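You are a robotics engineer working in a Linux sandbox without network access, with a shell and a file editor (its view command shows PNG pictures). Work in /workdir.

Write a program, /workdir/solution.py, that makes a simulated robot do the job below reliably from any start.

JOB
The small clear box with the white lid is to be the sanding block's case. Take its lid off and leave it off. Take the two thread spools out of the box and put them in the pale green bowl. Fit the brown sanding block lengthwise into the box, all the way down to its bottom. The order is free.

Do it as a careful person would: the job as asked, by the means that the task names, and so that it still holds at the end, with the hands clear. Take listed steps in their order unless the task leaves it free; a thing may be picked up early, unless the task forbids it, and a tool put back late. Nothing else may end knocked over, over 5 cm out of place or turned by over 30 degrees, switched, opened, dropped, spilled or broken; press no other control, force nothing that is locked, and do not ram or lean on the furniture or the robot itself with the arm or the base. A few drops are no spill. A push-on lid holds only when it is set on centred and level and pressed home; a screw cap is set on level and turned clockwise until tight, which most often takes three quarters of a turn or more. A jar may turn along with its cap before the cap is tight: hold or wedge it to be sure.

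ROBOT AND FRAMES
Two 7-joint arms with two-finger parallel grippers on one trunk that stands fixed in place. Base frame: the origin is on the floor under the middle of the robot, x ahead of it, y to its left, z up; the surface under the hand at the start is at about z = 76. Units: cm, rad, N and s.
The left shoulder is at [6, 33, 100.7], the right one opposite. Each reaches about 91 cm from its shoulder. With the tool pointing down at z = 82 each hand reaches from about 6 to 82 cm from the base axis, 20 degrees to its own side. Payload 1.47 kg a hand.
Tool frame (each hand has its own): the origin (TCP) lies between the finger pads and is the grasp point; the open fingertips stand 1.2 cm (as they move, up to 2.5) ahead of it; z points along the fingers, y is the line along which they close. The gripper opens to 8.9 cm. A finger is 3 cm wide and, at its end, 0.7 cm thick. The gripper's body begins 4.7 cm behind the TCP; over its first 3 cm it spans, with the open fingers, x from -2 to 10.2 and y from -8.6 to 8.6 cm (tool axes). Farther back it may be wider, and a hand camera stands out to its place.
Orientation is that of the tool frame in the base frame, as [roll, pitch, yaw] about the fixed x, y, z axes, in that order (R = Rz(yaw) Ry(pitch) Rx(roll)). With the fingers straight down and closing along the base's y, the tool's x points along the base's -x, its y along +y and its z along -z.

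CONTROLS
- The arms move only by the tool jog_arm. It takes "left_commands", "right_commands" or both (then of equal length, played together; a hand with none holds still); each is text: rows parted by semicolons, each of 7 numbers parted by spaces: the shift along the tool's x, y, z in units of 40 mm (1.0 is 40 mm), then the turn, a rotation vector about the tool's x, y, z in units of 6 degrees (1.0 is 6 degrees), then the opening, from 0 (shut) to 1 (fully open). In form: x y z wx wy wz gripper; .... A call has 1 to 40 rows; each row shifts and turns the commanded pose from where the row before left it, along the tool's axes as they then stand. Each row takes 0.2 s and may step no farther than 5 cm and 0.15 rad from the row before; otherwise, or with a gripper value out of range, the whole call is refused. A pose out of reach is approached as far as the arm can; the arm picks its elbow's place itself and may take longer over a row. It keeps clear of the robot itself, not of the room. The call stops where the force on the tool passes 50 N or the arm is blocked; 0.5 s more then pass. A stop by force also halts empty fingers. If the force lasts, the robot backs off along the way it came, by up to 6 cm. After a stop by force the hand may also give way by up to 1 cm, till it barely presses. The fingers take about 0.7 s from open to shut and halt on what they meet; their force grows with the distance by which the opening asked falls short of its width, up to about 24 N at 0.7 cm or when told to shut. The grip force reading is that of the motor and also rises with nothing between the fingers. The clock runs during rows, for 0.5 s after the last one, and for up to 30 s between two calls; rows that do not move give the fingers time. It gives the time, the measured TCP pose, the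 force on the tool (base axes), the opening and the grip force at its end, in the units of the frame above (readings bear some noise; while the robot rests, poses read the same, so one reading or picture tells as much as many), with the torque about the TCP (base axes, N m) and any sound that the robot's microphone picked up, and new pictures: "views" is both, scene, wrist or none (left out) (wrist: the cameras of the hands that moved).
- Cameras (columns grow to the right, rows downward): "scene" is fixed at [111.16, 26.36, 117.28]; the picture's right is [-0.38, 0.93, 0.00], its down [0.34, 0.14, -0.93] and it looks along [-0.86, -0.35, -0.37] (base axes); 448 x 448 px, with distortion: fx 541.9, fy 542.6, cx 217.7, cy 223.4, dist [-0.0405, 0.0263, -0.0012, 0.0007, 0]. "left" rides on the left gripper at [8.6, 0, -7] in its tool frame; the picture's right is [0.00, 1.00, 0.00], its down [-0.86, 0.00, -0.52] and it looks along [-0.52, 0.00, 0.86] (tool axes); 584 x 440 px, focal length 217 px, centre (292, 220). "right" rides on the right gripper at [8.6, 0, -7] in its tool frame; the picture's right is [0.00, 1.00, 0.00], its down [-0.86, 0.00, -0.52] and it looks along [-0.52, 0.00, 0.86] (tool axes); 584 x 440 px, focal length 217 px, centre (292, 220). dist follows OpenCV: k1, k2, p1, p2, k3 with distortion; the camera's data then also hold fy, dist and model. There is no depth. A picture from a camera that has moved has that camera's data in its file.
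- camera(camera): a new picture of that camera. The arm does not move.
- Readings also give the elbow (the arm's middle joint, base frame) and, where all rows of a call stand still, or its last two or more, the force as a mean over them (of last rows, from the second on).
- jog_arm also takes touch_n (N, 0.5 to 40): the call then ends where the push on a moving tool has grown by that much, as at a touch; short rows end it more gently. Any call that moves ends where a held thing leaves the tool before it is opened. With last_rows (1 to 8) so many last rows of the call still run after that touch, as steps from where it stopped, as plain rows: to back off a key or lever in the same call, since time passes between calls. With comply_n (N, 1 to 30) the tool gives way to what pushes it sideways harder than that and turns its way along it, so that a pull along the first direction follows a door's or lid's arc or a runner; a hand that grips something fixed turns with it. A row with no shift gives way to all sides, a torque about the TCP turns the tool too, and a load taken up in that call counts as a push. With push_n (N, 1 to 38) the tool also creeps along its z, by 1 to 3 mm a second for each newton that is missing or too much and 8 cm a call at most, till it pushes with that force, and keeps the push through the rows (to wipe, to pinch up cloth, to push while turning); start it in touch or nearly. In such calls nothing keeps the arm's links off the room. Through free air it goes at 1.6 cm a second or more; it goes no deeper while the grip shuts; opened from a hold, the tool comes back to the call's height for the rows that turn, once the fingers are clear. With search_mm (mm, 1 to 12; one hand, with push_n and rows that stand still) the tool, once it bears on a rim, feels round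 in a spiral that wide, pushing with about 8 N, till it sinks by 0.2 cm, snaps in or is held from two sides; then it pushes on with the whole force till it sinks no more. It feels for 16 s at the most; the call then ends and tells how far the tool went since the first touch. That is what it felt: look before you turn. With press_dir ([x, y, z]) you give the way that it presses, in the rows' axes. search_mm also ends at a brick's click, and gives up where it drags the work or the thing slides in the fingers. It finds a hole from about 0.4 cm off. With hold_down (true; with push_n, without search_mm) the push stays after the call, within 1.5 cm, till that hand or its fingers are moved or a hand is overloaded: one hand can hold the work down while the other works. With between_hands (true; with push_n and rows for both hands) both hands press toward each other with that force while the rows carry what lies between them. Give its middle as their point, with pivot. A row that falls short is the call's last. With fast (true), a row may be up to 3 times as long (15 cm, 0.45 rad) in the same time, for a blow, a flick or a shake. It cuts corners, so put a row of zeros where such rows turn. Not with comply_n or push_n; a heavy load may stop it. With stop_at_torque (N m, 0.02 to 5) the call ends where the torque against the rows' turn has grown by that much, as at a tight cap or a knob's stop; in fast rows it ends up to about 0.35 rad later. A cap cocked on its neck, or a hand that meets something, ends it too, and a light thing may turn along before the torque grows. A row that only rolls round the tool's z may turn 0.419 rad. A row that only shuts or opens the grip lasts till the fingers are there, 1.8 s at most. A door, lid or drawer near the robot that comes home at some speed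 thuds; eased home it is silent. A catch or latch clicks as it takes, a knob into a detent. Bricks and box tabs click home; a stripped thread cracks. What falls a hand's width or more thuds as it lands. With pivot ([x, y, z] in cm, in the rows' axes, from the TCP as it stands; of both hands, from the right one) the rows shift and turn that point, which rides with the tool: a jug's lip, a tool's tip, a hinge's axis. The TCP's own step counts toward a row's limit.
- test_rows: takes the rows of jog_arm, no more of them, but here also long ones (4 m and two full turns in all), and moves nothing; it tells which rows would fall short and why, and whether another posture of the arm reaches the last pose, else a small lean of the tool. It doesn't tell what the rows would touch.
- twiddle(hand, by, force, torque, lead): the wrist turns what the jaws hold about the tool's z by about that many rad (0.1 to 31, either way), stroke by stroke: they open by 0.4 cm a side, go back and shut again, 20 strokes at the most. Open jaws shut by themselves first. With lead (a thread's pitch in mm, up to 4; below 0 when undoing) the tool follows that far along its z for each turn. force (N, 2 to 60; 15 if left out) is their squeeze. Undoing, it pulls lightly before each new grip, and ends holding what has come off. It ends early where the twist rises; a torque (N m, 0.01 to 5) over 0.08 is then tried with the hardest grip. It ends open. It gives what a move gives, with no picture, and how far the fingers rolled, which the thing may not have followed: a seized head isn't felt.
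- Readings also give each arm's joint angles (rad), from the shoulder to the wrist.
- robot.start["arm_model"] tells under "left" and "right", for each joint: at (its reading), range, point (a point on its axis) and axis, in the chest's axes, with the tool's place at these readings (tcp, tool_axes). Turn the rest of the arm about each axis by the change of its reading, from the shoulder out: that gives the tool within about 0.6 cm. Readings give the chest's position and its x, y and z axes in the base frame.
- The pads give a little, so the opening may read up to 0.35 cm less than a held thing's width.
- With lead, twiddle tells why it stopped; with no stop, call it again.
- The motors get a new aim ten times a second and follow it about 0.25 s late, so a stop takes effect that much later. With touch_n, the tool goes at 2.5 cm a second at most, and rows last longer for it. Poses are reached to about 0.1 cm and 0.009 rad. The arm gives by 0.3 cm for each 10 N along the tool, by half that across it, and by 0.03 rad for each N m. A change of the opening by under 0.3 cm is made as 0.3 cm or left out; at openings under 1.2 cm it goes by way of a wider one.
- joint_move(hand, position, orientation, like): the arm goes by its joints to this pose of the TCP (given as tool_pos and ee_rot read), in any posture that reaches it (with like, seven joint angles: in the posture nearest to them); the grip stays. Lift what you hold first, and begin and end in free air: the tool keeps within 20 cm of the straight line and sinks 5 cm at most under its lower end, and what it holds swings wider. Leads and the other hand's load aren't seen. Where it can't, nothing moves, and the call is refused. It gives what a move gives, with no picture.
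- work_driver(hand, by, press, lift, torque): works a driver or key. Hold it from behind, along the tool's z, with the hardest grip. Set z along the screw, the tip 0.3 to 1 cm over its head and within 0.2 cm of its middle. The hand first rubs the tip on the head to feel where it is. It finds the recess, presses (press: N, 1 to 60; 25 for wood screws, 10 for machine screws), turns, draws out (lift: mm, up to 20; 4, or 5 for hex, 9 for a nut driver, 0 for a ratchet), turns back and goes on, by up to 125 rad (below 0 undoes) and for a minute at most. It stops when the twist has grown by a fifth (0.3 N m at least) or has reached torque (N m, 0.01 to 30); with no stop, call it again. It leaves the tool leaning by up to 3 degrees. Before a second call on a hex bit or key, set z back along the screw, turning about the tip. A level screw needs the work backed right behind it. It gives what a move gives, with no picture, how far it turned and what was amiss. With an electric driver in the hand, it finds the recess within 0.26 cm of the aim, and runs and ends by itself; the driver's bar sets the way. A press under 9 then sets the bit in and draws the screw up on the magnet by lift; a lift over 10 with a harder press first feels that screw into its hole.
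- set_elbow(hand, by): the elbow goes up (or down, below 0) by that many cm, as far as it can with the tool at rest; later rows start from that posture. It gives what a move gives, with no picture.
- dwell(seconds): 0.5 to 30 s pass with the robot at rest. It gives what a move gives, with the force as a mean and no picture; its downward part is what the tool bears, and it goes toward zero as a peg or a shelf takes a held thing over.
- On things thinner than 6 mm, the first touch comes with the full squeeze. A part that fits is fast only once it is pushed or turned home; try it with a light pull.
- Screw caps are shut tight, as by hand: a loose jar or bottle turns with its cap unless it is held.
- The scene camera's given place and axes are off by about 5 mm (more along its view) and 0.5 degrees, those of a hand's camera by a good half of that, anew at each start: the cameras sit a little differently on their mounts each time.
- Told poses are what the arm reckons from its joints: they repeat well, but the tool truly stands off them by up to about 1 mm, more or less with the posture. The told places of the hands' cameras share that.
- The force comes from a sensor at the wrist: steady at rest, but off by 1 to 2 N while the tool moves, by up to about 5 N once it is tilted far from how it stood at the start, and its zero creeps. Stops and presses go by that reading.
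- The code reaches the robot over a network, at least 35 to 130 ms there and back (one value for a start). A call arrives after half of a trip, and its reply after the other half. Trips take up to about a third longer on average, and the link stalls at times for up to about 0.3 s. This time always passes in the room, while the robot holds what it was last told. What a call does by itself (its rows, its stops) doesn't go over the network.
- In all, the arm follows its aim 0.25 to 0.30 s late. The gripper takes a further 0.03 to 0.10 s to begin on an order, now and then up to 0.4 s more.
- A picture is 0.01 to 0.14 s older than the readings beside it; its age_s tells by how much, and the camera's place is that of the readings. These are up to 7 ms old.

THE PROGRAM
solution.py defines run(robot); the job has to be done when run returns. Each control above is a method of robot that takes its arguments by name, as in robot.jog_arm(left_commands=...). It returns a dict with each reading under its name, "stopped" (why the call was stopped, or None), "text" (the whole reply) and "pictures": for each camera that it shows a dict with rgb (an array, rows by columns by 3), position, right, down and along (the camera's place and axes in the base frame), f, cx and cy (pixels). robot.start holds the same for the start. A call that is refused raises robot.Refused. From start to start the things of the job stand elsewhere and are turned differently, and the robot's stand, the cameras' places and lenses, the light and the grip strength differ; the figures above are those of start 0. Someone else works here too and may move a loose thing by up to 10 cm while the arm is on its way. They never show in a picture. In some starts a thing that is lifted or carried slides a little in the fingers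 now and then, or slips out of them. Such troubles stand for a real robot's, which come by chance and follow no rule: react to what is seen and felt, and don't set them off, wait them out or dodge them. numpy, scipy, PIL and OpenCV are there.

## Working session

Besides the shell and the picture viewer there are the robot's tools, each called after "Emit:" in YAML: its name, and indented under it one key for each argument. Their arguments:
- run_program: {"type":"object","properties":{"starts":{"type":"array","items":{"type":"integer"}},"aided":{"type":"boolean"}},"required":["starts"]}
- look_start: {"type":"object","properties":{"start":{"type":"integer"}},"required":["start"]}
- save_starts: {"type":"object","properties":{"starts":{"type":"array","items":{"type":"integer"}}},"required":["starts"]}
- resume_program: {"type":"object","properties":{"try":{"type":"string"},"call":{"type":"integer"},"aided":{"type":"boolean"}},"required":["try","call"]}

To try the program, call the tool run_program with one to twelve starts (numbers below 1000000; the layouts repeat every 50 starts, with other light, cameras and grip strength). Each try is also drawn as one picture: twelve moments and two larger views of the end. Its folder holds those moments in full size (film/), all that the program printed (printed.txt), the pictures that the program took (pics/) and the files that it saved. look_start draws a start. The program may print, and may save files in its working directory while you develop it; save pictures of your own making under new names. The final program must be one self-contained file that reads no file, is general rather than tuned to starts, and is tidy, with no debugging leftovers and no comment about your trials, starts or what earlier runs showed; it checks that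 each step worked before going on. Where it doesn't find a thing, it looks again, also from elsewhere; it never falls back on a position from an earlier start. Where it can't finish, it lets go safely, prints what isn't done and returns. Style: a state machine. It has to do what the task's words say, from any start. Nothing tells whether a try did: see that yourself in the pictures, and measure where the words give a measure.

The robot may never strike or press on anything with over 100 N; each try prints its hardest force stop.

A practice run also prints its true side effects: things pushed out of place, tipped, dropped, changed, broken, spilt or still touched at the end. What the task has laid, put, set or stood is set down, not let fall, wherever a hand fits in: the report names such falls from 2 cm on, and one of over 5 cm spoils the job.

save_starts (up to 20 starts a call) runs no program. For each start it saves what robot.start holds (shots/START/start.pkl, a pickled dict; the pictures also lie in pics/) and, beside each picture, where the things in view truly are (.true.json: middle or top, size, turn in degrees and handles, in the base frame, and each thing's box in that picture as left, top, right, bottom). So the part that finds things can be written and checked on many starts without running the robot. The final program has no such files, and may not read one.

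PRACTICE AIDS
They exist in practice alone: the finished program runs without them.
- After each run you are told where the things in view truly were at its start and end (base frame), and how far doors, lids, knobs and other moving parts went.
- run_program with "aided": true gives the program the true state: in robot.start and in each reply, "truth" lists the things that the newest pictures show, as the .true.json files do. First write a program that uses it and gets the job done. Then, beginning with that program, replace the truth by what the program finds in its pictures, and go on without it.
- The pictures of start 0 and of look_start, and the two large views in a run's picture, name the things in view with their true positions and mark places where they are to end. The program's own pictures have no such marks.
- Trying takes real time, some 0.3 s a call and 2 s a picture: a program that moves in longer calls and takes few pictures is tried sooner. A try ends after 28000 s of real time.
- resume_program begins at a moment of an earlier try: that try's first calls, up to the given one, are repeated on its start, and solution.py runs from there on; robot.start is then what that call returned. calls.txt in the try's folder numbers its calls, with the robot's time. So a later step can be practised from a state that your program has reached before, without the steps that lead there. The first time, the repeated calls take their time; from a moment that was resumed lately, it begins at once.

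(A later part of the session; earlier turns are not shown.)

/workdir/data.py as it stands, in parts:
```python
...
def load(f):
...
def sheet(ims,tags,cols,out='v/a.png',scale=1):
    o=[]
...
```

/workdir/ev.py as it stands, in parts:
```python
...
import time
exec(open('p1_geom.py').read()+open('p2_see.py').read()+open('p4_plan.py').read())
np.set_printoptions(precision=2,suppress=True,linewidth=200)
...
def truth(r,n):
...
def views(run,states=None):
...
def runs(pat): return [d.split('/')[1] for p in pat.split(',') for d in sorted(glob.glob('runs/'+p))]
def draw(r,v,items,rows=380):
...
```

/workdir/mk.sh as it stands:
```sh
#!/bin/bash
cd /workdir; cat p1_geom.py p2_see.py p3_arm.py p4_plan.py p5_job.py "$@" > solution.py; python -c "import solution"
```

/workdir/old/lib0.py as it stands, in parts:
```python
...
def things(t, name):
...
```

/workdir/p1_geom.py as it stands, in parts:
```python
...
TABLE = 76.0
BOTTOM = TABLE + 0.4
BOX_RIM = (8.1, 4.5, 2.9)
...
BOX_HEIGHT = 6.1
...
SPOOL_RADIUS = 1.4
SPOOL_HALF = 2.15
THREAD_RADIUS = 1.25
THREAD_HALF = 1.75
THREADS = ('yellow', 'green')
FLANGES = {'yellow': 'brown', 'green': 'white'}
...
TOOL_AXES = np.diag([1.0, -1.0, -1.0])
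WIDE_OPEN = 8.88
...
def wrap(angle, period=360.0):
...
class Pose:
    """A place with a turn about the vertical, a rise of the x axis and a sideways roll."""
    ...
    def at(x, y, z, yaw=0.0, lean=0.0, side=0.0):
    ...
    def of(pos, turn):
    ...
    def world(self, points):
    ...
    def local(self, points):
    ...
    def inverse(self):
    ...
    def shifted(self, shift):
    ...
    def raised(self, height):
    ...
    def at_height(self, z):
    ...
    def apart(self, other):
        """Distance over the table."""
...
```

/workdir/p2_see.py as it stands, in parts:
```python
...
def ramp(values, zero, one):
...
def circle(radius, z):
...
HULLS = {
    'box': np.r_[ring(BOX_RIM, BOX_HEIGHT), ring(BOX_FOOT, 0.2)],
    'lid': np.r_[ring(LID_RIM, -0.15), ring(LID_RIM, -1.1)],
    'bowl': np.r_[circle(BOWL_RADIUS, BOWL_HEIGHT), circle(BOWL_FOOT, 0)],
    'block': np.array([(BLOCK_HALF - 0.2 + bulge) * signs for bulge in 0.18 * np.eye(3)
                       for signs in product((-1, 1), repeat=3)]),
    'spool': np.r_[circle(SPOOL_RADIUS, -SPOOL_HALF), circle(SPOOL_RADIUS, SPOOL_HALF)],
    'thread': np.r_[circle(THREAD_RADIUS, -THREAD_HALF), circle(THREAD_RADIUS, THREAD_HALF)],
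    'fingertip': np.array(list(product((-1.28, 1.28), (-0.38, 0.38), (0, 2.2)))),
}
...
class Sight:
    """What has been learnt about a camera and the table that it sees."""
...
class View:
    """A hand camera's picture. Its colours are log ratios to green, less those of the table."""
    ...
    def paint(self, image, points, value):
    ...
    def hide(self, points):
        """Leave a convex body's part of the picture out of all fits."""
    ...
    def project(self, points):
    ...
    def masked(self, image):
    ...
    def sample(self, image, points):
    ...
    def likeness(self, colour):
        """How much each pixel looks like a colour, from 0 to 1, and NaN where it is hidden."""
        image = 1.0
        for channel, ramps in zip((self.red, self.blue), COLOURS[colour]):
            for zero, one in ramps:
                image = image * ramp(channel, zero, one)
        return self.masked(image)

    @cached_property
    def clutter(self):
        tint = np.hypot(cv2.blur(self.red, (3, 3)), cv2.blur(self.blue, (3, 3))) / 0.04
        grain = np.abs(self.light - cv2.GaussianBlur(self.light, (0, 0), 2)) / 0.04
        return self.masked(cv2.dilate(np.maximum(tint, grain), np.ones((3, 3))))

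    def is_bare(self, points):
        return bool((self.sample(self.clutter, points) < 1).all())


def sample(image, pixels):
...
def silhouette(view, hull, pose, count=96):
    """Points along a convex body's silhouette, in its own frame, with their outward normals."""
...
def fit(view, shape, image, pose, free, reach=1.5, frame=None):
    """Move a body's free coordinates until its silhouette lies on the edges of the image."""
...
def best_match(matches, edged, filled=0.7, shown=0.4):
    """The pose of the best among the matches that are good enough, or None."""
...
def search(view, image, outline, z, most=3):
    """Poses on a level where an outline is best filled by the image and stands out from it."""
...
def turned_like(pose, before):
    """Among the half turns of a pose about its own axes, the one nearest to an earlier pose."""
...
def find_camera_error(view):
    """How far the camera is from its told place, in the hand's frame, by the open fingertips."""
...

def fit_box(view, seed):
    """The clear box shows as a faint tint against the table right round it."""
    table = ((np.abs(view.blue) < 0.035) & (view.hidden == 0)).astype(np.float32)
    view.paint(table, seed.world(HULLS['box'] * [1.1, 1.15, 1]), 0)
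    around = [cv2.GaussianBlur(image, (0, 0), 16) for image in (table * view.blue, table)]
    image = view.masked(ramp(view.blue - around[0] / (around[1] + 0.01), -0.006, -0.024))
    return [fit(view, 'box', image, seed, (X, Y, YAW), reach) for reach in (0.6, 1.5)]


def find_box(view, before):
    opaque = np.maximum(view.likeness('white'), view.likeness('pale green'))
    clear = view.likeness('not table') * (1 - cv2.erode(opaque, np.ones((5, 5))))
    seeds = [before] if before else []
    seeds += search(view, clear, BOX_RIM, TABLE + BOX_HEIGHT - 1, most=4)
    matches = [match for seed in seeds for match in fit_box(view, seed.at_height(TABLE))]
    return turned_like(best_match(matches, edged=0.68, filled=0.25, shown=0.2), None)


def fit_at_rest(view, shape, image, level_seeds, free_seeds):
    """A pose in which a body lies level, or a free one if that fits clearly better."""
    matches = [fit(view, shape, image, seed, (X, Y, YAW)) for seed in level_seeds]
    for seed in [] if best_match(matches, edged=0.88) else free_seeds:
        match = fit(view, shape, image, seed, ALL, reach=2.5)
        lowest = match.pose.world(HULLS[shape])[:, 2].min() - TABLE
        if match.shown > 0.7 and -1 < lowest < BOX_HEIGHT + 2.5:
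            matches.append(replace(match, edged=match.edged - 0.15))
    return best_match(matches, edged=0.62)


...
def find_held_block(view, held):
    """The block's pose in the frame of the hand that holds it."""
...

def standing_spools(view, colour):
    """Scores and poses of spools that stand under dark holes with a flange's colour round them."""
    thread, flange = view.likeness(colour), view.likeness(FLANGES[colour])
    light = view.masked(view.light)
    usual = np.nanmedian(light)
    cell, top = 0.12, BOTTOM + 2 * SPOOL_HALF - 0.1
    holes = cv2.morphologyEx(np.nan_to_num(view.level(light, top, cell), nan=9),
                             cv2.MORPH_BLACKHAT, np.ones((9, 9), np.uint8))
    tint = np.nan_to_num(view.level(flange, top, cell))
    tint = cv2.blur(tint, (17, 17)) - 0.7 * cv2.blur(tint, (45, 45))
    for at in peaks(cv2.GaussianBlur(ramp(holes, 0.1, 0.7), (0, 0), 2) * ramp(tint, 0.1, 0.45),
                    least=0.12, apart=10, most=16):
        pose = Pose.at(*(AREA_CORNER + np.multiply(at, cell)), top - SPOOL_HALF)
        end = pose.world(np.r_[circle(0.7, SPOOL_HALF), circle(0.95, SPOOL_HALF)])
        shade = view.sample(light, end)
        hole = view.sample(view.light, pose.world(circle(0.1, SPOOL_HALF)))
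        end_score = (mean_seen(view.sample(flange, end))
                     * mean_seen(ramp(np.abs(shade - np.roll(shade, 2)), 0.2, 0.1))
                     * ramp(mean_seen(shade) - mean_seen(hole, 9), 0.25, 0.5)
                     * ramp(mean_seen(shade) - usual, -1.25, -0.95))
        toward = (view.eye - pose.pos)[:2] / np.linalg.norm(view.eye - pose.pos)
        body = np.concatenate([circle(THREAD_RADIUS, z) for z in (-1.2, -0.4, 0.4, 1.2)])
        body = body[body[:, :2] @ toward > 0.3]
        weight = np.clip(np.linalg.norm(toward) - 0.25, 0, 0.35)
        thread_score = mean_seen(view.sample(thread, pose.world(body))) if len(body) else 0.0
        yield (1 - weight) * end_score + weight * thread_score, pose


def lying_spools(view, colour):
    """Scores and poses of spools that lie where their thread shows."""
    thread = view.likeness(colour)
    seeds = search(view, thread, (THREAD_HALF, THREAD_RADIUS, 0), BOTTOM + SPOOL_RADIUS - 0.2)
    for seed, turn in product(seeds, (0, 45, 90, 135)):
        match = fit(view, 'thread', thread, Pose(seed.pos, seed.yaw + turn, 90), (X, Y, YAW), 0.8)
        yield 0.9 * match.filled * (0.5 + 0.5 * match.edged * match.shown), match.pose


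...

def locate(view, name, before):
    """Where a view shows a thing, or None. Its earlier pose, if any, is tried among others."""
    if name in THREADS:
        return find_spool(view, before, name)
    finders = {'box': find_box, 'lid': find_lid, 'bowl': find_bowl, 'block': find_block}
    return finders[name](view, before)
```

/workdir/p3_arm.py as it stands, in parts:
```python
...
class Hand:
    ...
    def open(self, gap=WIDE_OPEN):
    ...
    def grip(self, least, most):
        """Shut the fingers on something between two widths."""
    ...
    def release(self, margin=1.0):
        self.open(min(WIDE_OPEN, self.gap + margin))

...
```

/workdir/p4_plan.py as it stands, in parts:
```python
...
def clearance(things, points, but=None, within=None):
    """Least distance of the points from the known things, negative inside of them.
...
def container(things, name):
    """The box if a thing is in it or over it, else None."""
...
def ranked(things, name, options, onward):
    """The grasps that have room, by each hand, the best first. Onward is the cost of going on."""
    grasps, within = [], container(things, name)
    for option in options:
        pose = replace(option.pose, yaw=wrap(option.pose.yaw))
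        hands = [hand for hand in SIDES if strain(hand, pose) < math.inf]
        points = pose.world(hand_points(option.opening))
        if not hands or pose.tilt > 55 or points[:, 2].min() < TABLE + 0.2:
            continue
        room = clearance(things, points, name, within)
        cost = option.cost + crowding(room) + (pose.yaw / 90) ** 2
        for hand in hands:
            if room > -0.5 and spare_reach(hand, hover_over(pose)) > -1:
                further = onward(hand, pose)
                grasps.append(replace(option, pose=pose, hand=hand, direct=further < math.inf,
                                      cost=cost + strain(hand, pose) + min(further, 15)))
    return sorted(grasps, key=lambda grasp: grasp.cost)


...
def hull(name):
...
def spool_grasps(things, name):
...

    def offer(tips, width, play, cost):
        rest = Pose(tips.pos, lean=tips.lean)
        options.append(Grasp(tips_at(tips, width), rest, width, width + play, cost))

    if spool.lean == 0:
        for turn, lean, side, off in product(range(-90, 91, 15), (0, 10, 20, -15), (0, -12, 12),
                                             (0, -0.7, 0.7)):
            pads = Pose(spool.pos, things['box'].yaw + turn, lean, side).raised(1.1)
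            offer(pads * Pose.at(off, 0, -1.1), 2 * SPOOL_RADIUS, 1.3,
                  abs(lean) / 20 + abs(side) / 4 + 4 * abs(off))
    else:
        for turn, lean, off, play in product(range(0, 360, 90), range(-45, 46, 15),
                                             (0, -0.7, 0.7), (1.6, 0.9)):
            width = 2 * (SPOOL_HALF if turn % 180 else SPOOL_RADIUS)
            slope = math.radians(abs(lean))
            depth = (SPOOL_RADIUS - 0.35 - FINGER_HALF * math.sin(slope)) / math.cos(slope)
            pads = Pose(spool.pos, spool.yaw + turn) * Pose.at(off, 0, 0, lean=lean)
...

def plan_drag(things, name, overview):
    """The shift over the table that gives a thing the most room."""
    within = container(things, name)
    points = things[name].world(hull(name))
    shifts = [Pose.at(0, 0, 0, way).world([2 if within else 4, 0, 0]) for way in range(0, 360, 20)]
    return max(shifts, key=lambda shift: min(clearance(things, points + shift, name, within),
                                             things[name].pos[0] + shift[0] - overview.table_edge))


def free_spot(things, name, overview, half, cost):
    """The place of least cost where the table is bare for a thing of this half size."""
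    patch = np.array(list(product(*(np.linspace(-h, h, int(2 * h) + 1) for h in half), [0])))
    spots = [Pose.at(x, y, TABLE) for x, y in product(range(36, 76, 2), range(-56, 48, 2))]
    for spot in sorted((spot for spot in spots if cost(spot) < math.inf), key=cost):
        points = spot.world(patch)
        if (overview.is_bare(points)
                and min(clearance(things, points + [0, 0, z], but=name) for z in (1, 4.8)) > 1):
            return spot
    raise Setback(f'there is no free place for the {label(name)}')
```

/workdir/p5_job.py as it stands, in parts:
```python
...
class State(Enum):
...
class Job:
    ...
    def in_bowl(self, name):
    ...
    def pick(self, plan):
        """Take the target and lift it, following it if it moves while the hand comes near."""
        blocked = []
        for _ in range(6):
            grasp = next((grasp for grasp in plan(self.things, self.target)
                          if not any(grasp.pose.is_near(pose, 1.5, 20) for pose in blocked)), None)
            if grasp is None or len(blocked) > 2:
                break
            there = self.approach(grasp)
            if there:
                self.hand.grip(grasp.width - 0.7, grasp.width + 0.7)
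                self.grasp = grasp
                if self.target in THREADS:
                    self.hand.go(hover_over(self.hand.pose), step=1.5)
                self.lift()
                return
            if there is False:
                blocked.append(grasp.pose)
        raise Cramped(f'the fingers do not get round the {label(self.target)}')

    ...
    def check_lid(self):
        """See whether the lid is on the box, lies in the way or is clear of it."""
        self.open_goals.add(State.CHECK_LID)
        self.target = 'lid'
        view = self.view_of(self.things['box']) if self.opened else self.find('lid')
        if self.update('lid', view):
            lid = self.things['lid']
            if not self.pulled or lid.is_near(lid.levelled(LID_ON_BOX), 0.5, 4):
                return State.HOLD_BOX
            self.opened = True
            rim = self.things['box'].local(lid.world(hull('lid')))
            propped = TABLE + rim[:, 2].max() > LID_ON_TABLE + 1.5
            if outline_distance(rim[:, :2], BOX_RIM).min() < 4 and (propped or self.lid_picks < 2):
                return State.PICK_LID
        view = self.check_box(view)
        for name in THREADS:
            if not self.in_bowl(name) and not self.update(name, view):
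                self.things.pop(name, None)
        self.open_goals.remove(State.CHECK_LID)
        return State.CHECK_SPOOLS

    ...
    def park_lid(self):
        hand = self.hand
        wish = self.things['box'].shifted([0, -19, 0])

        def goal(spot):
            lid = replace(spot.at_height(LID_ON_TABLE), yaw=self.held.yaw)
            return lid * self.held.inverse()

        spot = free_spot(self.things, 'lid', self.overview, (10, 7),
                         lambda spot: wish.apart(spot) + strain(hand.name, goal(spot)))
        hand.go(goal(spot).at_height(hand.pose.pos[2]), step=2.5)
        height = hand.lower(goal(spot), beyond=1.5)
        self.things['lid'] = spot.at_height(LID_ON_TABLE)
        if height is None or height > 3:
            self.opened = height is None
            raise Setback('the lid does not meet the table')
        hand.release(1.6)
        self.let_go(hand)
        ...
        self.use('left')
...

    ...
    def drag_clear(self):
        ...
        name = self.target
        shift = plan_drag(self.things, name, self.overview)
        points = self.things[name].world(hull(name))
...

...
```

View /workdir/v/a.png

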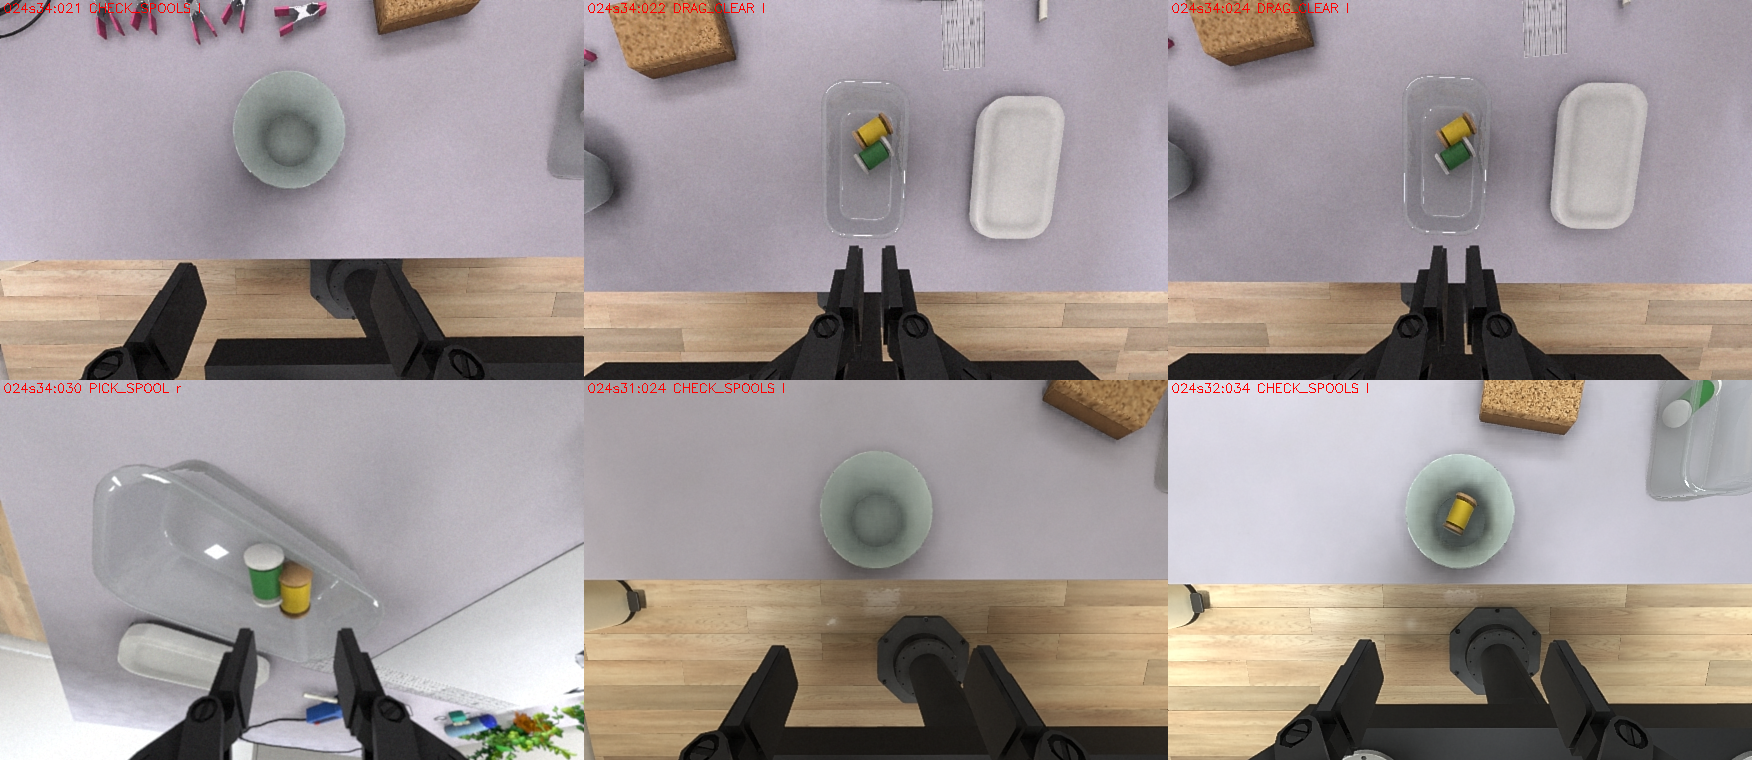

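```bash
cd /workdir && python - <<'E'
s=open('p3_arm.py').read()
s=s.replace('''        self.open(min(WIDE_OPEN, self.gap + margin))''','''        """Open a little, but so far that no spool stays caught by its flanges."""
        self.open(min(WIDE_OPEN, max(self.gap, 2 * SPOOL_RADIUS) + margin))''')
open('p3_arm.py','w').write(s)
s=open('p4_plan.py').read()
s=s.replace("side).raised(1.1)","side).raised(SPOOL_HALF)").replace("Pose.at(off, 0, -1.1)","Pose.at(off, 0, -SPOOL_HALF)")
a=s.index('def plan_drag(');b=s.index('def free_spot(')
s=s[:a]+'''def plan_drag(things, name, overview):
    """The most room that a short shift can give a thing, and that shift."""
    within = container(things, name)
    points = things[name].world(hull(name))

    def room(shift):
        to_edge = points[:, 0].min() + shift[0] - overview.table_edge + 3
        return min(clearance(things, points + shift, name, within), to_edge)

    shift = max((Pose.at(0, 0, 0, way).world([2.5 if within else 4, 0, 0])
                 for way in range(0, 360, 20)), key=room)
    return room(shift), shift


'''+s[b:]
s=s.replace("room > -0.5 and","room > -0.4 and")
open('p4_plan.py','w').write(s)
s=open('p5_job.py').read()
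s=s.replace("        shift = plan_drag(","        _, shift = plan_drag(")
s=s.replace("""                self.hand.grip(grasp.width - 0.7, grasp.width + 0.7)
                self.grasp = grasp
                if self.target in THREADS:
""","""                spool = self.target in THREADS
                self.hand.grip(SPOOL_WAIST - 0.4 if spool else grasp.width - 0.7, grasp.width + 0.7)
                self.grasp = grasp
                if spool:
""")
s=s.replace("""        for name in THREADS:
            if name in self.things and not self.in_bowl(name):
                self.target = name
                return State.PICK_SPOOL
""","""        rooms = {name: min(0.5, plan_drag(self.things, name, self.overview)[0])
                 for name in THREADS if name in self.things and not self.in_bowl(name)}
        if rooms:
            self.target = max(rooms, key=rooms.get)
            return State.PICK_SPOOL
""")
s=s.replace("hand.release(1.6)","hand.release(0.2)")
open('p5_job.py','w').write(s)
s=open('p1_geom.py').read()
s=s.replace("SPOOL_HALF = 2.15\n","SPOOL_HALF = 2.15\nSPOOL_WAIST = 1.6\n")
open('p1_geom.py','w').write(s)
E
cat > sp_new.py <<'E'
def spool_scores(view, thread, flange, pose, shifts):
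    """How well a spool, shifted in each of these ways, has its thread and its end in their colours."""
    sight = pose.local(view.eye) / np.linalg.norm(view.eye - pose.pos)
    body = np.concatenate([circle(THREAD_RADIUS, z) for z in np.linspace(-1.5, 1.5, 5)])
    facing = (body[:, :2] @ sight[:2] / THREAD_RADIUS - 0.12).clip(0)
    end = np.concatenate([circle(r, math.copysign(SPOOL_HALF, sight[2])) for r in (0.7, 1.15)])
    edge, _ = silhouette(view, HULLS['spool'] * [1.22, 1.22, 1.1], pose, count=32)

    def seen(image, points, otherwise):
        return np.nan_to_num(view.sample(image, pose.world(points) + shifts[:, None]), nan=otherwise)

    share = np.clip(4.5 * facing.mean() / (4.5 * facing.mean() + abs(sight[2])), 0.25, 0.9)
    weights = facing[facing > 0] / (facing.sum() + 1)
    return (share * seen(thread, body[facing > 0], 0.4) @ weights
            + (1 - share) * seen(flange, end, 0.4).mean(axis=1)
            - 0.6 * np.maximum(seen(thread, edge, 0.3), seen(flange, edge, 0.3)).mean(axis=1))


def spool_candidates(view, colour):
    thread = view.likeness(colour)
    flange = view.likeness(FLANGES[colour]) * (1 - thread)
    spots = (search(view, thread, (THREAD_RADIUS,) * 3, TABLE + 2.2)
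             + search(view, flange, (SPOOL_RADIUS,) * 3, BOTTOM + 2 * SPOOL_HALF))

    def best(poses, reach, count):
        steps = np.linspace(-reach, reach, count)
        shifts = np.array(list(product(steps, steps, [0])))
        scores = np.array([spool_scores(view, thread, flange, pose, shifts) for pose in poses])
        which = scores.max(axis=1).argmax()
        weights = (scores[which] - scores.max() + 0.04).clip(0)
        return scores.max(), poses[which].shifted(weights @ shifts / weights.sum())

    for spot in spots:
        _, pose = best([spot.at_height(BOTTOM + SPOOL_HALF - 0.1)], 1.8, 13)
        yield best([pose], 0.4, 9)
        lying = replace(spot.at_height(BOTTOM + SPOOL_RADIUS - 0.2), lean=90)
        _, pose = best([replace(lying, yaw=yaw) for yaw in range(0, 180, 20)], 1.6, 9)
        yield best([replace(pose, yaw=pose.yaw + turn) for turn in range(-16, 17, 4)], 0.45, 7)
E
cat > c13.py <<'E'
from ev import *
exec(open('sp_new.py').read())
from multiprocessing import Pool
def one(run):
    A=[]
    def add(k,x,r): A.append((k,round(float(x),2),r['tag']))
    for r,v in views(run,('CHECK_LID','CHECK_SPOOLS','PICK_SPOOL','DRAG_CLEAR')):
        if int(r['tag'][-3:])<8: continue
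        T=truth(r,'spool')
        if any(t.pos[2]>81 for t in T): break
        t0=time.time();C=[(s,p,c) for c in THREADS for s,p in spool_candidates(v,c)];add('time',t0-time.time(),r)
        add('false',-max([s for s,p,c in C if all(p.apart(t)>3.5 for t in T)]+[0]),r)
        for t in T:
            u=v.project(t.pos+[0,0,2]).astype(int);up=abs(wrap(t.lean,180))<45
            if not(120<u[0]<464 and 30<u[1]<380) or v.hidden[u[1],u[0]] or t.pos[2]<70: continue
            near=[x for x in C if x[1].apart(t)<2.3 and min(T,key=x[1].apart) is t]
            k=('down' if t.lean>135 else 'up' if up else 'lying')+(' low' if r['pose'][2]<84 else ' hover' if r['pose'][2]<92 else ' high')
            s,p,c=max([x for x in near if (x[1].lean==0)==up]+[(0,t,0)],key=lambda x:x[0]);b=max([s for s,p,c in near if (p.lean==0)!=up]+[0])
            add(k+' score',s,r);add(k+' margin',s-b,r);add(k+' err',-p.apart(t),r)
            if not up and s: add(k+' yaw',-abs(wrap(p.yaw-t.yaw-90,180)),r)
    return A
A={}
for L in Pool(2).map(one,runs(sys.argv[1])):
    for k,x,t in L: A.setdefault(k,[]).append((x,t))
for k,a in sorted(A.items()): a.sort();print(k,len(a),'med',a[len(a)//2][0],'p10',a[len(a)//10][0],' '.join('%s@%s'%x for x in a[:4]))
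E
python c13.py '018*,020*,024*'
```

```text
multiprocessing.pool.RemoteTraceback: 
"""
Traceback (most recent call last):
  File "/workdir/c13.py", line 11, in one
    t0=time.time();C=[(s,p,c) for c in THREADS for s,p in spool_candidates(v,c)];add('time',t0-time.time(),r)
                                                          ~~~~~~~~~~~~~~~~^^^^^
  File "<string>", line 34, in spool_candidates
  File "<string>", line 28, in best
  File "<string>", line 14, in spool_scores
  File "<string>", line 10, in seen
  File "<string>", line 278, in sample
  File "<string>", line 309, in sample
cv2.error: OpenCV(4.12.0) /io/opencv/modules/imgproc/src/imgwarp.cpp:1703: error: (-215:Assertion failed) !_map1.empty() in function 'remap'

"""

The above exception was the direct cause of the following exception:

Traceback (most recent call last):
  File "/workdir/c13.py", line 23, in <module>
    for L in Pool(2).map(one,runs(sys.argv[1])):
             ~~~~~~~~~~~^^^^^^^^^^^^^^^^^^^^^^^
cv2.error: OpenCV(4.12.0) /io/opencv/modules/imgproc/src/imgwarp.cpp:1703: error: (-215:Assertion failed) !_map1.empty() in function 'remap'
```

```bash
cd /workdir && sed -i 's/weights = facing\[facing > 0\] \/ (facing.sum() + 1)/weights = facing \/ (facing.sum() + 1)/; s/body\[facing > 0\]/body/' sp_new.py && python c13.py '018*,020*,024*' 2>&1 | tail -40
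```

```text
down high err 35 med -0.24 p10 -0.39 -0.4@020s3:037 -0.4@020s3:053 -0.39@020s3:021 -0.39@020s3:060
down high margin 35 med 0.62 p10 0.6 0.6@020s3:021 0.6@020s3:022 0.6@020s3:028 0.6@020s3:037
down high score 35 med 0.75 p10 0.75 0.74@020s3:046 0.74@020s3:061 0.75@020s3:018 0.75@020s3:020
down hover err 14 med -0.21 p10 -0.3 -0.49@024s36:015 -0.3@020s3:035 -0.3@020s3:044 -0.27@024s31:027
down hover margin 14 med 0.61 p10 0.55 0.41@024s36:015 0.55@020s3:019 0.56@020s3:026 0.58@020s3:051
down hover score 14 med 0.77 p10 0.74 0.69@024s36:015 0.74@024s31:026 0.76@020s3:019 0.76@020s3:035
down low err 2 med -0.15 p10 -0.73 -0.73@024s36:016 -0.15@024s31:034
down low margin 2 med 0.48 p10 0.4 0.4@024s31:034 0.48@024s36:016
down low score 2 med 0.6 p10 0.48 0.48@024s36:016 0.6@024s31:034
false 576 med -0.36 p10 -0.47 -0.67@020s1:049 -0.65@020s1:031 -0.58@020s1:032 -0.57@020s1:043
lying high err 74 med -0.14 p10 -0.27 -0.64@024s37:050 -0.51@024s37:038 -0.33@024s37:014 -0.32@024s35:038
lying high margin 74 med 0.58 p10 0.46 0.3@024s37:038 0.32@024s32:035 0.34@024s34:020 0.4@024s35:036
lying high score 74 med 0.83 p10 0.65 0.54@024s32:035 0.59@024s34:022 0.62@024s34:062 0.62@024s37:038
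lying high yaw 74 med -1.0 p10 -3.0 -6.0@024s34:032 -5.0@020s4:017 -5.0@020s4:018 -3.0@024s32:024
lying hover err 85 med -0.31 p10 -0.78 -1.0@024s34:070 -0.94@024s34:071 -0.93@024s34:060 -0.93@024s34:061
lying hover margin 85 med 0.44 p10 0.26 -0.35@024s35:050 0.16@024s38:028 0.21@024s34:046 0.24@024s34:036
lying hover score 85 med 0.77 p10 0.67 0.0@024s35:050 0.62@024s34:046 0.64@024s34:047 0.66@024s34:036
lying hover yaw 84 med -2.0 p10 -6.0 -12.0@024s34:047 -10.0@024s34:059 -10.0@024s34:067 -9.0@024s34:046
lying low err 19 med -0.19 p10 -1.76 -1.78@024s35:041 -1.76@024s35:030 -0.74@024s35:051 -0.36@024s37:040
lying low margin 19 med 0.49 p10 0.19 0.1@024s35:030 0.19@024s38:030 0.27@020s4:021 0.34@024s35:051
lying low score 19 med 0.78 p10 0.35 0.1@024s35:030 0.35@024s35:051 0.43@024s35:041 0.65@024s37:035
lying low yaw 19 med -1.0 p10 -28.0 -81.0@024s35:051 -28.0@024s35:041 -25.0@024s35:030 -4.0@024s31:021
time 576 med -0.26 p10 -0.34 -0.52@024s37:024 -0.51@024s32:020 -0.5@024s32:015 -0.5@024s35:024
up high err 246 med -0.15 p10 -0.34 -1.07@024s35:022 -0.51@018s25:022 -0.5@020s9:009 -0.47@018s25:022
up high margin 246 med 0.62 p10 0.52 0.0@020s7:009 0.0@020s7:009 0.0@020s7:014 0.0@020s7:014
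up high score 246 med 0.75 p10 0.66 0.0@020s7:009 0.0@020s7:009 0.0@020s7:014 0.0@020s7:014
up hover err 171 med -0.14 p10 -0.27 -0.54@024s31:028 -0.5@018s26:014 -0.48@018s14:010 -0.46@018s26:010
up hover margin 171 med 0.64 p10 0.55 -0.08@024s35:024 0.0@024s38:011 0.25@024s31:028 0.32@024s31:027
up hover score 171 med 0.81 p10 0.62 0.0@024s38:011 0.43@024s31:028 0.45@024s31:027 0.5@024s31:010
up low err 84 med -0.18 p10 -0.4 -0.49@024s32:031 -0.48@024s35:025 -0.46@018s25:025 -0.46@024s31:043
up low margin 84 med 0.45 p10 0.19 0.0@018s19:011 0.0@024s32:011 0.0@024s38:012 0.01@018s26:011
up low score 84 med 0.67 p10 0.48 0.0@018s19:011 0.0@024s32:011 0.0@024s38:012 0.38@018s26:011
```

```bash
cd /workdir && cat > c14.py <<'E'
from ev import *
import os
if os.path.exists('sp_new.py'): exec(open('sp_new.py').read())
ims=[];tags=[]
for a in sys.argv[1:]:
    run,n=a.split(':')
    for r,v in views(run.replace('s','_start')):
        if int(r['tag'][-3:])!=int(n): continue
        C=[(s,p,c) for c in THREADS for s,p in spool_candidates(v,c) if s>.35]
        im=draw(r,v,[('spool',p,(0,0,255) if c=='yellow' else (255,0,255)) for s,p,c in C])
        for s,p,c in C: cv2.putText(im,'%.2f'%s,tuple(v.project(p.pos).astype(int)+[18,0]),0,.4,(0,0,255) if c=='yellow' else (255,0,255),1)
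        ims.append(im);tags.append(a);break
sheet(ims,tags,3)
E
python c14.py 020s1:49 020s1:31 020s1:43 024s38:11 024s35:50 024s34:70 024s31:10 024s35:22 024s35:24
```

```text
(no output)
```

View /workdir/v/a.png

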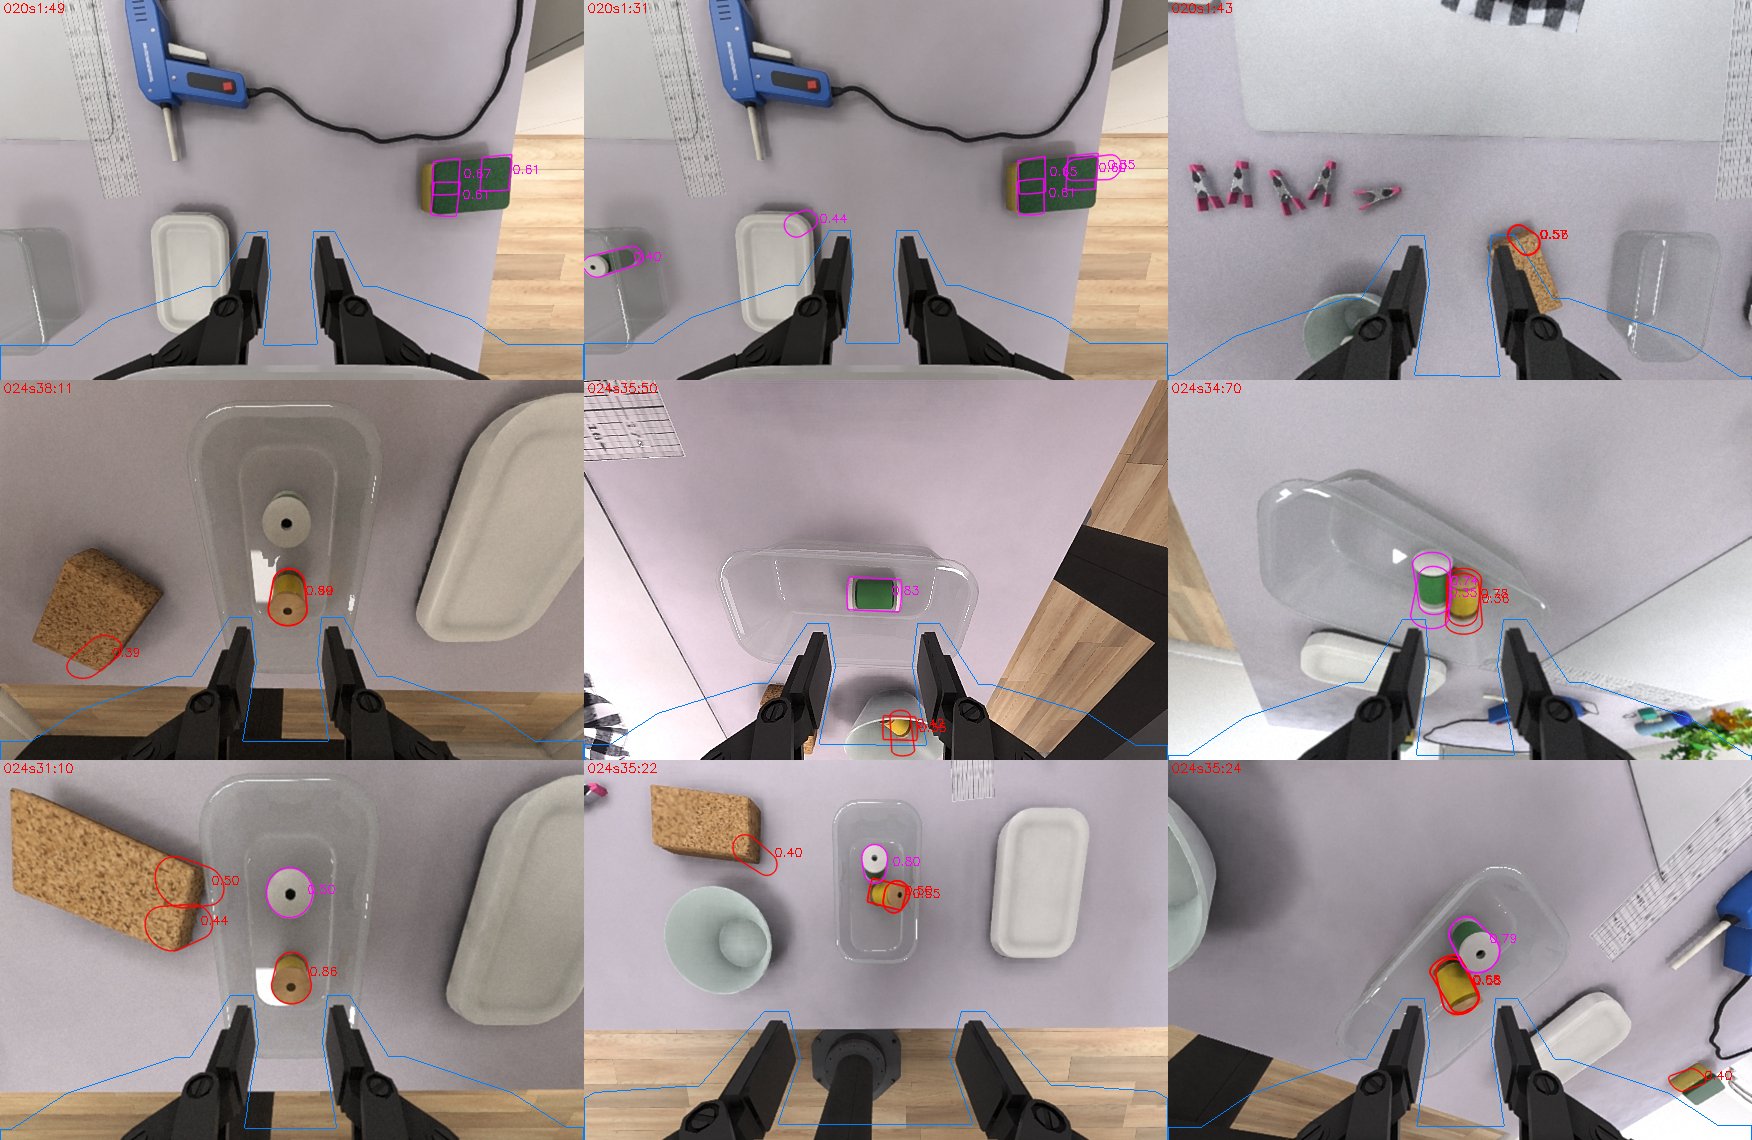

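```bash
cd /workdir && rm sp_new.py && python - <<'E'
s=open('p2_see.py').read()
a=s.index('def lying_spools(');b=s.index('def locate(')
s=s[:a]+'''def spool_scores(view, thread, flange, pose, shifts):
    """How well a spool's thread and near end stand out in their colours, for each shift of it."""
    sight = pose.local(view.eye) / np.linalg.norm(view.eye - pose.pos)
    body = np.concatenate([circle(THREAD_RADIUS, z) for z in np.linspace(-1.5, 1.5, 5)])
    facing = (body[:, :2] @ sight[:2] / THREAD_RADIUS - 0.12).clip(0)
    end = np.concatenate([circle(r, math.copysign(SPOOL_HALF, sight[2])) for r in (0.7, 1.15)])
    near, far = (silhouette(view, HULLS['spool'] * scale, pose, count=32)[0]
                 for scale in ([1.22, 1.22, 1.1], [1.6, 1.6, 1.3]))

    def part(image, points, weights):
        inside, border, around = (
            np.nan_to_num(view.sample(image, pose.world(where) + shifts[:, None]), nan=0.3)
            for where in (points, near, far))
        return (inside @ weights - 0.5 * border.mean(axis=1)) * ramp(around.mean(axis=1), 0.5, 0.12)

    share = np.clip(facing.mean() / (facing.mean() + abs(sight[2]) / 4.5), 0.25, 0.9)
    return (share * part(thread, body, facing / (facing.sum() + 1))
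            + (1 - share) * part(flange, end, np.full(len(end), 1 / len(end))))


def fallen_spools(view, colour):
    """Scores and poses of spools that lie or stand on either end, by their colours alone."""
    thread = view.likeness(colour)
    flange = view.likeness(FLANGES[colour]) * (1 - thread)

    def best(poses, reach, count):
        steps = np.linspace(-reach, reach, count)
        shifts = np.array(list(product(steps, steps, [0])))
        scores = np.array([spool_scores(view, thread, flange, pose, shifts) for pose in poses])
        which = scores.max(axis=1).argmax()
        weights = (scores[which] - scores.max() + 0.03).clip(0)
        return scores.max(), poses[which].shifted(weights @ shifts / weights.sum())

    for spot in (search(view, thread, (THREAD_RADIUS,) * 3, TABLE + SPOOL_HALF)
                 + search(view, flange, (SPOOL_RADIUS,) * 3, BOTTOM + 2 * SPOOL_HALF)):
        _, pose = best([spot.at_height(BOTTOM + SPOOL_HALF - 0.1)], 1.8, 13)
        yield best([pose], 0.4, 9)
        lying = replace(spot.at_height(BOTTOM + SPOOL_RADIUS - 0.2), lean=90)
        _, pose = best([replace(lying, yaw=yaw) for yaw in range(0, 180, 20)], 1.6, 9)
        yield best([replace(pose, yaw=pose.yaw + turn) for turn in range(-16, 17, 4)], 0.45, 7)


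def find_spool(view, before, colour):
    """A spool that stands, with no lean, or lies along its yaw."""
    found = [(score, pose) for kind in (upright_spools, fallen_spools)
             for score, pose in kind(view, colour) if score > 0.5]
    if not found:
        return None
    spool, yaw = max(found, key=lambda item: item[0])[1], before.yaw if before else 0.0
    return replace(spool, yaw=yaw + wrap(spool.yaw - yaw, 180)) if spool.lean else spool


'''+s[b:]
s=s.replace('def standing_spools','def upright_spools')
s=s.replace("""    'thread': np.r_[circle(THREAD_RADIUS, -THREAD_HALF), circle(THREAD_RADIUS, THREAD_HALF)],
""","")
open('p2_see.py','w').write(s)
s=open('p1_geom.py').read().replace("THREAD_HALF = 1.75\n","");open('p1_geom.py','w').write(s)
E
cat >> ev.py <<'E'
def spool_candidates(v,c): return [x for k in (upright_spools,fallen_spools) for x in k(v,c)]
E
sed -i "/sp_new/d" c13.py; python c13.py '016*,017*,018*,02[0-4]*' 2>&1 | tail -40 | grep -v "^down.*\(margin\|err\)"
```

```text
down high score 35 med 0.75 p10 0.75 0.74@020s3:061 0.75@020s3:018 0.75@020s3:020 0.75@020s3:021
down hover score 14 med 0.77 p10 0.74 0.69@024s36:015 0.74@024s31:026 0.76@020s3:019 0.76@020s3:035
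down low score 2 med 0.59 p10 0.46 0.46@024s36:016 0.59@024s31:034
false 761 med -0.26 p10 -0.38 -0.6@016s3:015 -0.6@020s1:032 -0.6@024s32:038 -0.5@018s26:013
lying high err 75 med -0.17 p10 -0.29 -0.65@024s37:038 -0.64@024s37:050 -0.34@024s37:014 -0.33@024s35:038
lying high margin 75 med 0.5 p10 0.41 0.3@024s37:038 0.35@024s37:050 0.39@024s38:014 0.4@024s31:018
lying high score 75 med 0.82 p10 0.77 0.67@024s37:038 0.75@024s32:035 0.75@024s37:050 0.76@024s35:049
lying high yaw 75 med -2.0 p10 -3.0 -7.0@024s32:034 -5.0@020s4:017 -5.0@020s4:018 -3.0@020s4:036
lying hover err 85 med -0.37 p10 -0.8 -0.98@024s34:070 -0.95@024s34:060 -0.92@024s34:061 -0.92@024s34:071
lying hover margin 85 med 0.38 p10 0.27 -0.36@024s35:050 0.17@024s34:046 0.19@024s34:046 0.23@024s38:028
lying hover score 85 med 0.78 p10 0.7 0.0@024s35:050 0.62@024s34:046 0.67@024s34:047 0.68@024s34:037
lying hover yaw 84 med -2.0 p10 -6.0 -11.0@024s34:026 -8.0@024s34:047 -8.0@024s34:049 -6.0@024s34:028
lying low err 19 med -0.16 p10 -1.52 -1.65@024s35:041 -1.52@024s35:030 -0.55@024s35:051 -0.35@024s35:046
lying low margin 19 med 0.41 p10 0.2 0.11@024s35:030 0.2@024s38:030 0.24@024s35:051 0.26@020s4:021
lying low score 19 med 0.75 p10 0.4 0.11@024s35:030 0.4@024s35:051 0.49@024s35:041 0.64@020s4:021
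lying low yaw 19 med -1.0 p10 -17.0 -85.0@024s35:051 -17.0@024s35:030 -8.0@024s35:041 -6.0@024s37:040
time 761 med -0.43 p10 -0.56 -0.91@024s35:043 -0.76@023s2:017 -0.73@016s13:009 -0.72@020s4:065
up high err 407 med -0.14 p10 -0.29 -1.42@024s35:022 -0.55@017s10:009 -0.49@018s25:022 -0.48@017s6:015
up high margin 407 med 0.81 p10 0.61 0.0@020s7:009 0.0@020s7:009 0.0@020s7:014 0.0@020s7:014
up high score 407 med 0.99 p10 0.93 0.0@020s7:009 0.0@020s7:009 0.0@020s7:014 0.0@020s7:014
up hover err 227 med -0.13 p10 -0.28 -0.57@020s9:026 -0.54@020s9:026 -0.46@018s25:024 -0.43@018s14:010
up hover margin 227 med 0.68 p10 0.6 -0.07@024s35:024 0.49@024s31:028 0.5@020s1:032 0.51@024s31:027
up hover score 227 med 0.96 p10 0.93 0.61@024s35:024 0.71@024s34:016 0.73@024s34:015 0.75@024s31:028
up low err 118 med -0.16 p10 -0.41 -0.58@018s26:011 -0.57@020s9:027 -0.56@020s9:027 -0.53@024s35:025
up low margin 118 med 0.46 p10 0.36 -0.03@024s35:025 0.26@023s2:017 0.29@024s35:015 0.3@016s1:017
up low score 118 med 0.87 p10 0.69 0.5@024s35:020 0.54@016s3:017 0.55@016s1:017 0.58@023s2:017
```

```bash
cd /workdir && python - <<'E'
s=open('p2_see.py').read()
a=s.index('def find_spool(');b=s.index('def locate(')
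s=s[:a]+'''def find_spool(view, before, colour):
    """A spool that stands, with no lean, or lies along its yaw."""
    found = [(score + 0.12 * bool(before and before.apart(pose) < 2), pose)
             for kind in (upright_spools, fallen_spools) for score, pose in kind(view, colour)]
    score, spool = max(found, key=lambda item: item[0], default=(0, None))
    if score < 0.62:
        return None
    yaw = before.yaw if before else 0.0
    return replace(spool, yaw=yaw + wrap(spool.yaw - yaw, 180)) if spool.lean else spool


'''+s[b:]
s=s.replace('''    def is_bare(self, points):''','''    @cached_property
    def opaque(self):
        """Where the lid, the bowl or the block shows."""
        solid = np.max([self.likeness(colour) for colour in ('white', 'pale green', 'brown')], axis=0)
        return cv2.morphologyEx(np.uint8(cv2.blur(np.nan_to_num(solid), (5, 5)) > 0.85),
                                cv2.MORPH_OPEN, np.ones((17, 17)))

    def is_bare(self, points):''')
a=s.index('def fit_box(');b=s.index('def fit_at_rest(')
open('box_old.py','w').write(s[a:b].replace('fit_box','fit_box_old').replace('find_box','find_box_old'))
s=s[:a]+'''def fit_box(view, seed):
    """The clear box shows as a faint tint against the table right round it."""
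    table = ((np.abs(view.blue) < 0.035) & (view.hidden == 0)).astype(np.float32)
    view.paint(table, seed.world(HULLS['box'] * [1.1, 1.15, 1]), 0)
    around = [cv2.GaussianBlur(image, (0, 0), 16) for image in (table * view.blue, table)]
    image = view.masked(ramp(view.blue - around[0] / (around[1] + 0.01), -0.006, -0.024))
    image[cv2.dilate(view.opaque, np.ones((9, 9))) > 0] = np.nan
    return [fit(view, 'box', image, seed, (X, Y, YAW), reach) for reach in (0.6, 1.5)]


def find_box(view, before):
    clear = view.likeness('not table') * (1 - view.opaque)
    seeds = [before] if before else []
    seeds += search(view, clear, BOX_RIM, TABLE + BOX_HEIGHT - 1, most=4)
    matches = [match for seed in seeds for match in fit_box(view, seed.at_height(TABLE))]
    return turned_like(best_match(matches, edged=0.68, filled=0.25, shown=0.2), None)


'''+s[b:]
open('p2_see.py','w').write(s)
E
cat > c15.py <<'E'
from ev import *
exec(open('box_old.py').read())
from multiprocessing import Pool
def prep(r,v):
    if r['state']=='FIT_BLOCK' and r['held']:
        t=truth(r,'block')[0];h=v.hand.inverse()*t;way=1 if h.pos[0]>0 else -1
        h=find_held_block(v,v.hand.inverse()*Pose(t.pos,t.yaw,-way*wrap(t.lean,180)))
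        if h is None: return False
        v.hide((v.hand*h).world(HULLS['block']*1.08))
    return True
def one(run):
    A=[]
    for r,v in views(run,('CHECK_LID','SURVEY','FIT_BLOCK','CHECK_BLOCK')):
        if int(r['tag'][-3:])<8 or not truth(r,'box') or not prep(r,v): continue
        t=truth(r,'box')[0];u=v.project(t.pos)
        if not 60<u[0]<524: continue
        b=r['things'].get('box');o=find_box_old(v,b);n=find_box(v,b)
        near=min([x.apart(t) for x in truth(r,'lid')]+[99])
        A.append((r['state'],r['tag'],round(near),*[round(p.apart(t),1) if p else -1 for p in(o,n)]))
    return A
if __name__=='__main__':
    A=sum(Pool(2).map(one,runs(sys.argv[1])),[])
    for st in sorted({a[0] for a in A}):
        B=[a for a in A if a[0]==st];lim=1.5 if st=='SURVEY' else .7
        print(st,len(B),[('miss',sum(a[i]<0 for a in B),'wrong',sum(a[i]>lim for a in B)) for i in(3,4)])
        print('   ',' '.join('%s lid%d %s>%s;'%a[1:] for a in B if (a[4]>lim or a[4]<0 and a[2]>9))[:900])
E
python c15.py '017*,018*,02[0-3]*,024_start3[1257]' 2>&1 | tail
```

```text
CHECK_BLOCK 74 [('miss', 0, 'wrong', 0), ('miss', 0, 'wrong', 0)]
    
CHECK_LID 119 [('miss', 16, 'wrong', 0), ('miss', 4, 'wrong', 0)]
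    
FIT_BLOCK 59 [('miss', 4, 'wrong', 0), ('miss', 4, 'wrong', 0)]
    018s22:024 lid18 -1>-1; 018s22:026 lid18 -1>-1; 018s26:022 lid20 -1>-1; 018s26:024 lid20 -1>-1;
SURVEY 83 [('miss', 29, 'wrong', 0), ('miss', 9, 'wrong', 1)]
    020s1:059 lid21 -1>-1; 020s1:060 lid21 -1>-1; 020s1:062 lid21 -1>-1; 020s1:064 lid21 -1>-1; 020s1:066 lid21 -1>-1; 020s1:068 lid21 -1>68.8; 020s1:070 lid21 -1>-1; 020s1:072 lid21 -1>-1; 020s1:074 lid21 -1>-1;
```

```bash
cd /workdir && python - <<'E'
s=open('p2_see.py').read()
s=s.replace('''    matches = [match for seed in seeds for match in fit_box(view, seed.at_height(TABLE))]
''','''    matches = [match for seed in seeds for match in fit_box(view, seed.at_height(TABLE))
               if match.shown > 0.5 or (before and before.apart(match.pose) < 3)]
''')
open('p2_see.py','w').write(s)
E
cat runs/019_start29/pics/053_left.json; cat >> ev.py <<'E'
import json
def raw_views(run):
    """views of an unaided run, from its pics"""
    S={};edge=None
    for f in sorted(glob.glob('runs/%s/pics/*.png'%run)):
        if 'scene' in f or '/000_' in f: continue
        j=json.load(open(f[:-3]+'json'));pic=dict(j);pic['rgb']=cv2.imread(f)[...,::-1].copy()
        C=np.array([pic['right'],pic['down'],pic['along']]).T@np.array([[0,1,0],[-.856,0,-.517],[-.517,0,.856]])
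        hand=Pose.of(np.array(pic['position'])-C@[8.6,0,-7],C@TOOL_AXES);h=f.split('_')[-1]
        v=View(pic,hand,8.88,S.get(h))
        if edge is None: edge=v.table_edge
        elif h not in S:
            e=find_camera_error(v)
            if e is not None: S[h]=Sight(e,v.table_colour,edge)
        yield dict(picture=pic,tag=f.split('/')[-1][:5]),v
E
python - <<'E'
from ev import *
exec(open('box_old.py').read())
t=Pose.at(58.6,-10.2,76,-2)
for r,v in list(raw_views('019_start29'))[8:75]:
    o,n=[f(v,t) for f in (find_box_old,find_box)]
    print(r['tag'],*['%.1f'%p.apart(t) if p else '-' for p in (o,n)],end=' | ')
E
```

```text
{"position": [52.63, -9.9, 105.86], "right": [0.0071, -1.0, 0.0007], "down": [-0.9875, -0.0069, 0.1573], "along": [-0.1573, -0.0018, -0.9876], "f": 217.3, "cx": 292.0, "cy": 220.0, "age_s": 0.032}050_l - 1.1 | 053_l 0.7 0.7 | 055_l - - | 059_l - 0.6 | 062_l 0.9 0.9 | 068_l - - | 076_l - - | 080_l - - | 083_l 0.4 0.4 | 088_l - - | 097_l - - | 099_l - 0.8 | 104_r - - | 108_r - - | 117_l - 0.9 | 119_l 0.7 0.7 | 122_l - - | 124_l - 0.9 | 129_r - - | 132_r - - | 137_r - - | 139_r - 0.8 | 141_r - - | 143_r - 0.6 | 152_l - 0.9 | 154_l - 0.9 | 158_r 0.8 0.8 | 160_r - 0.7 | 162_r 0.7 0.7 | 164_r - - | 166_r 1.4 1.3 | 170_r - - | 173_r - - | 177_r - 0.4 | 179_r 0.7 0.7 | 182_r - 0.7 | 184_r 0.7 0.7 | 186_r - - | 188_r 0.7 0.7 | 190_r - - | 192_r 0.7 0.7 | 194_r - 0.8 | 197_r 0.7 0.7 | 205_l - 0.8 | 207_l - 0.6 | 209_l - 0.6 | 211_l 0.6 0.6 | 213_l - - | 216_l 0.6 0.6 | 219_l - 0.6 | 224_l - 0.5 | 229_l - 0.3 | 235_l - 0.3 | 238_l - - | 242_l - 0.4 | 244_l - 0.6 | 246_l - 0.4 | 248_l - 0.6 | 255_l - 0.4 | 257_l 9.3 0.6 | 259_l - - | 262_l 0.7 0.7 | 264_l 0.6 0.6 | 266_l - 0.6 | 297_l 8.0 0.4 | 300_l 0.6 0.6 | 302_l 0.6 0.6 | 
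```

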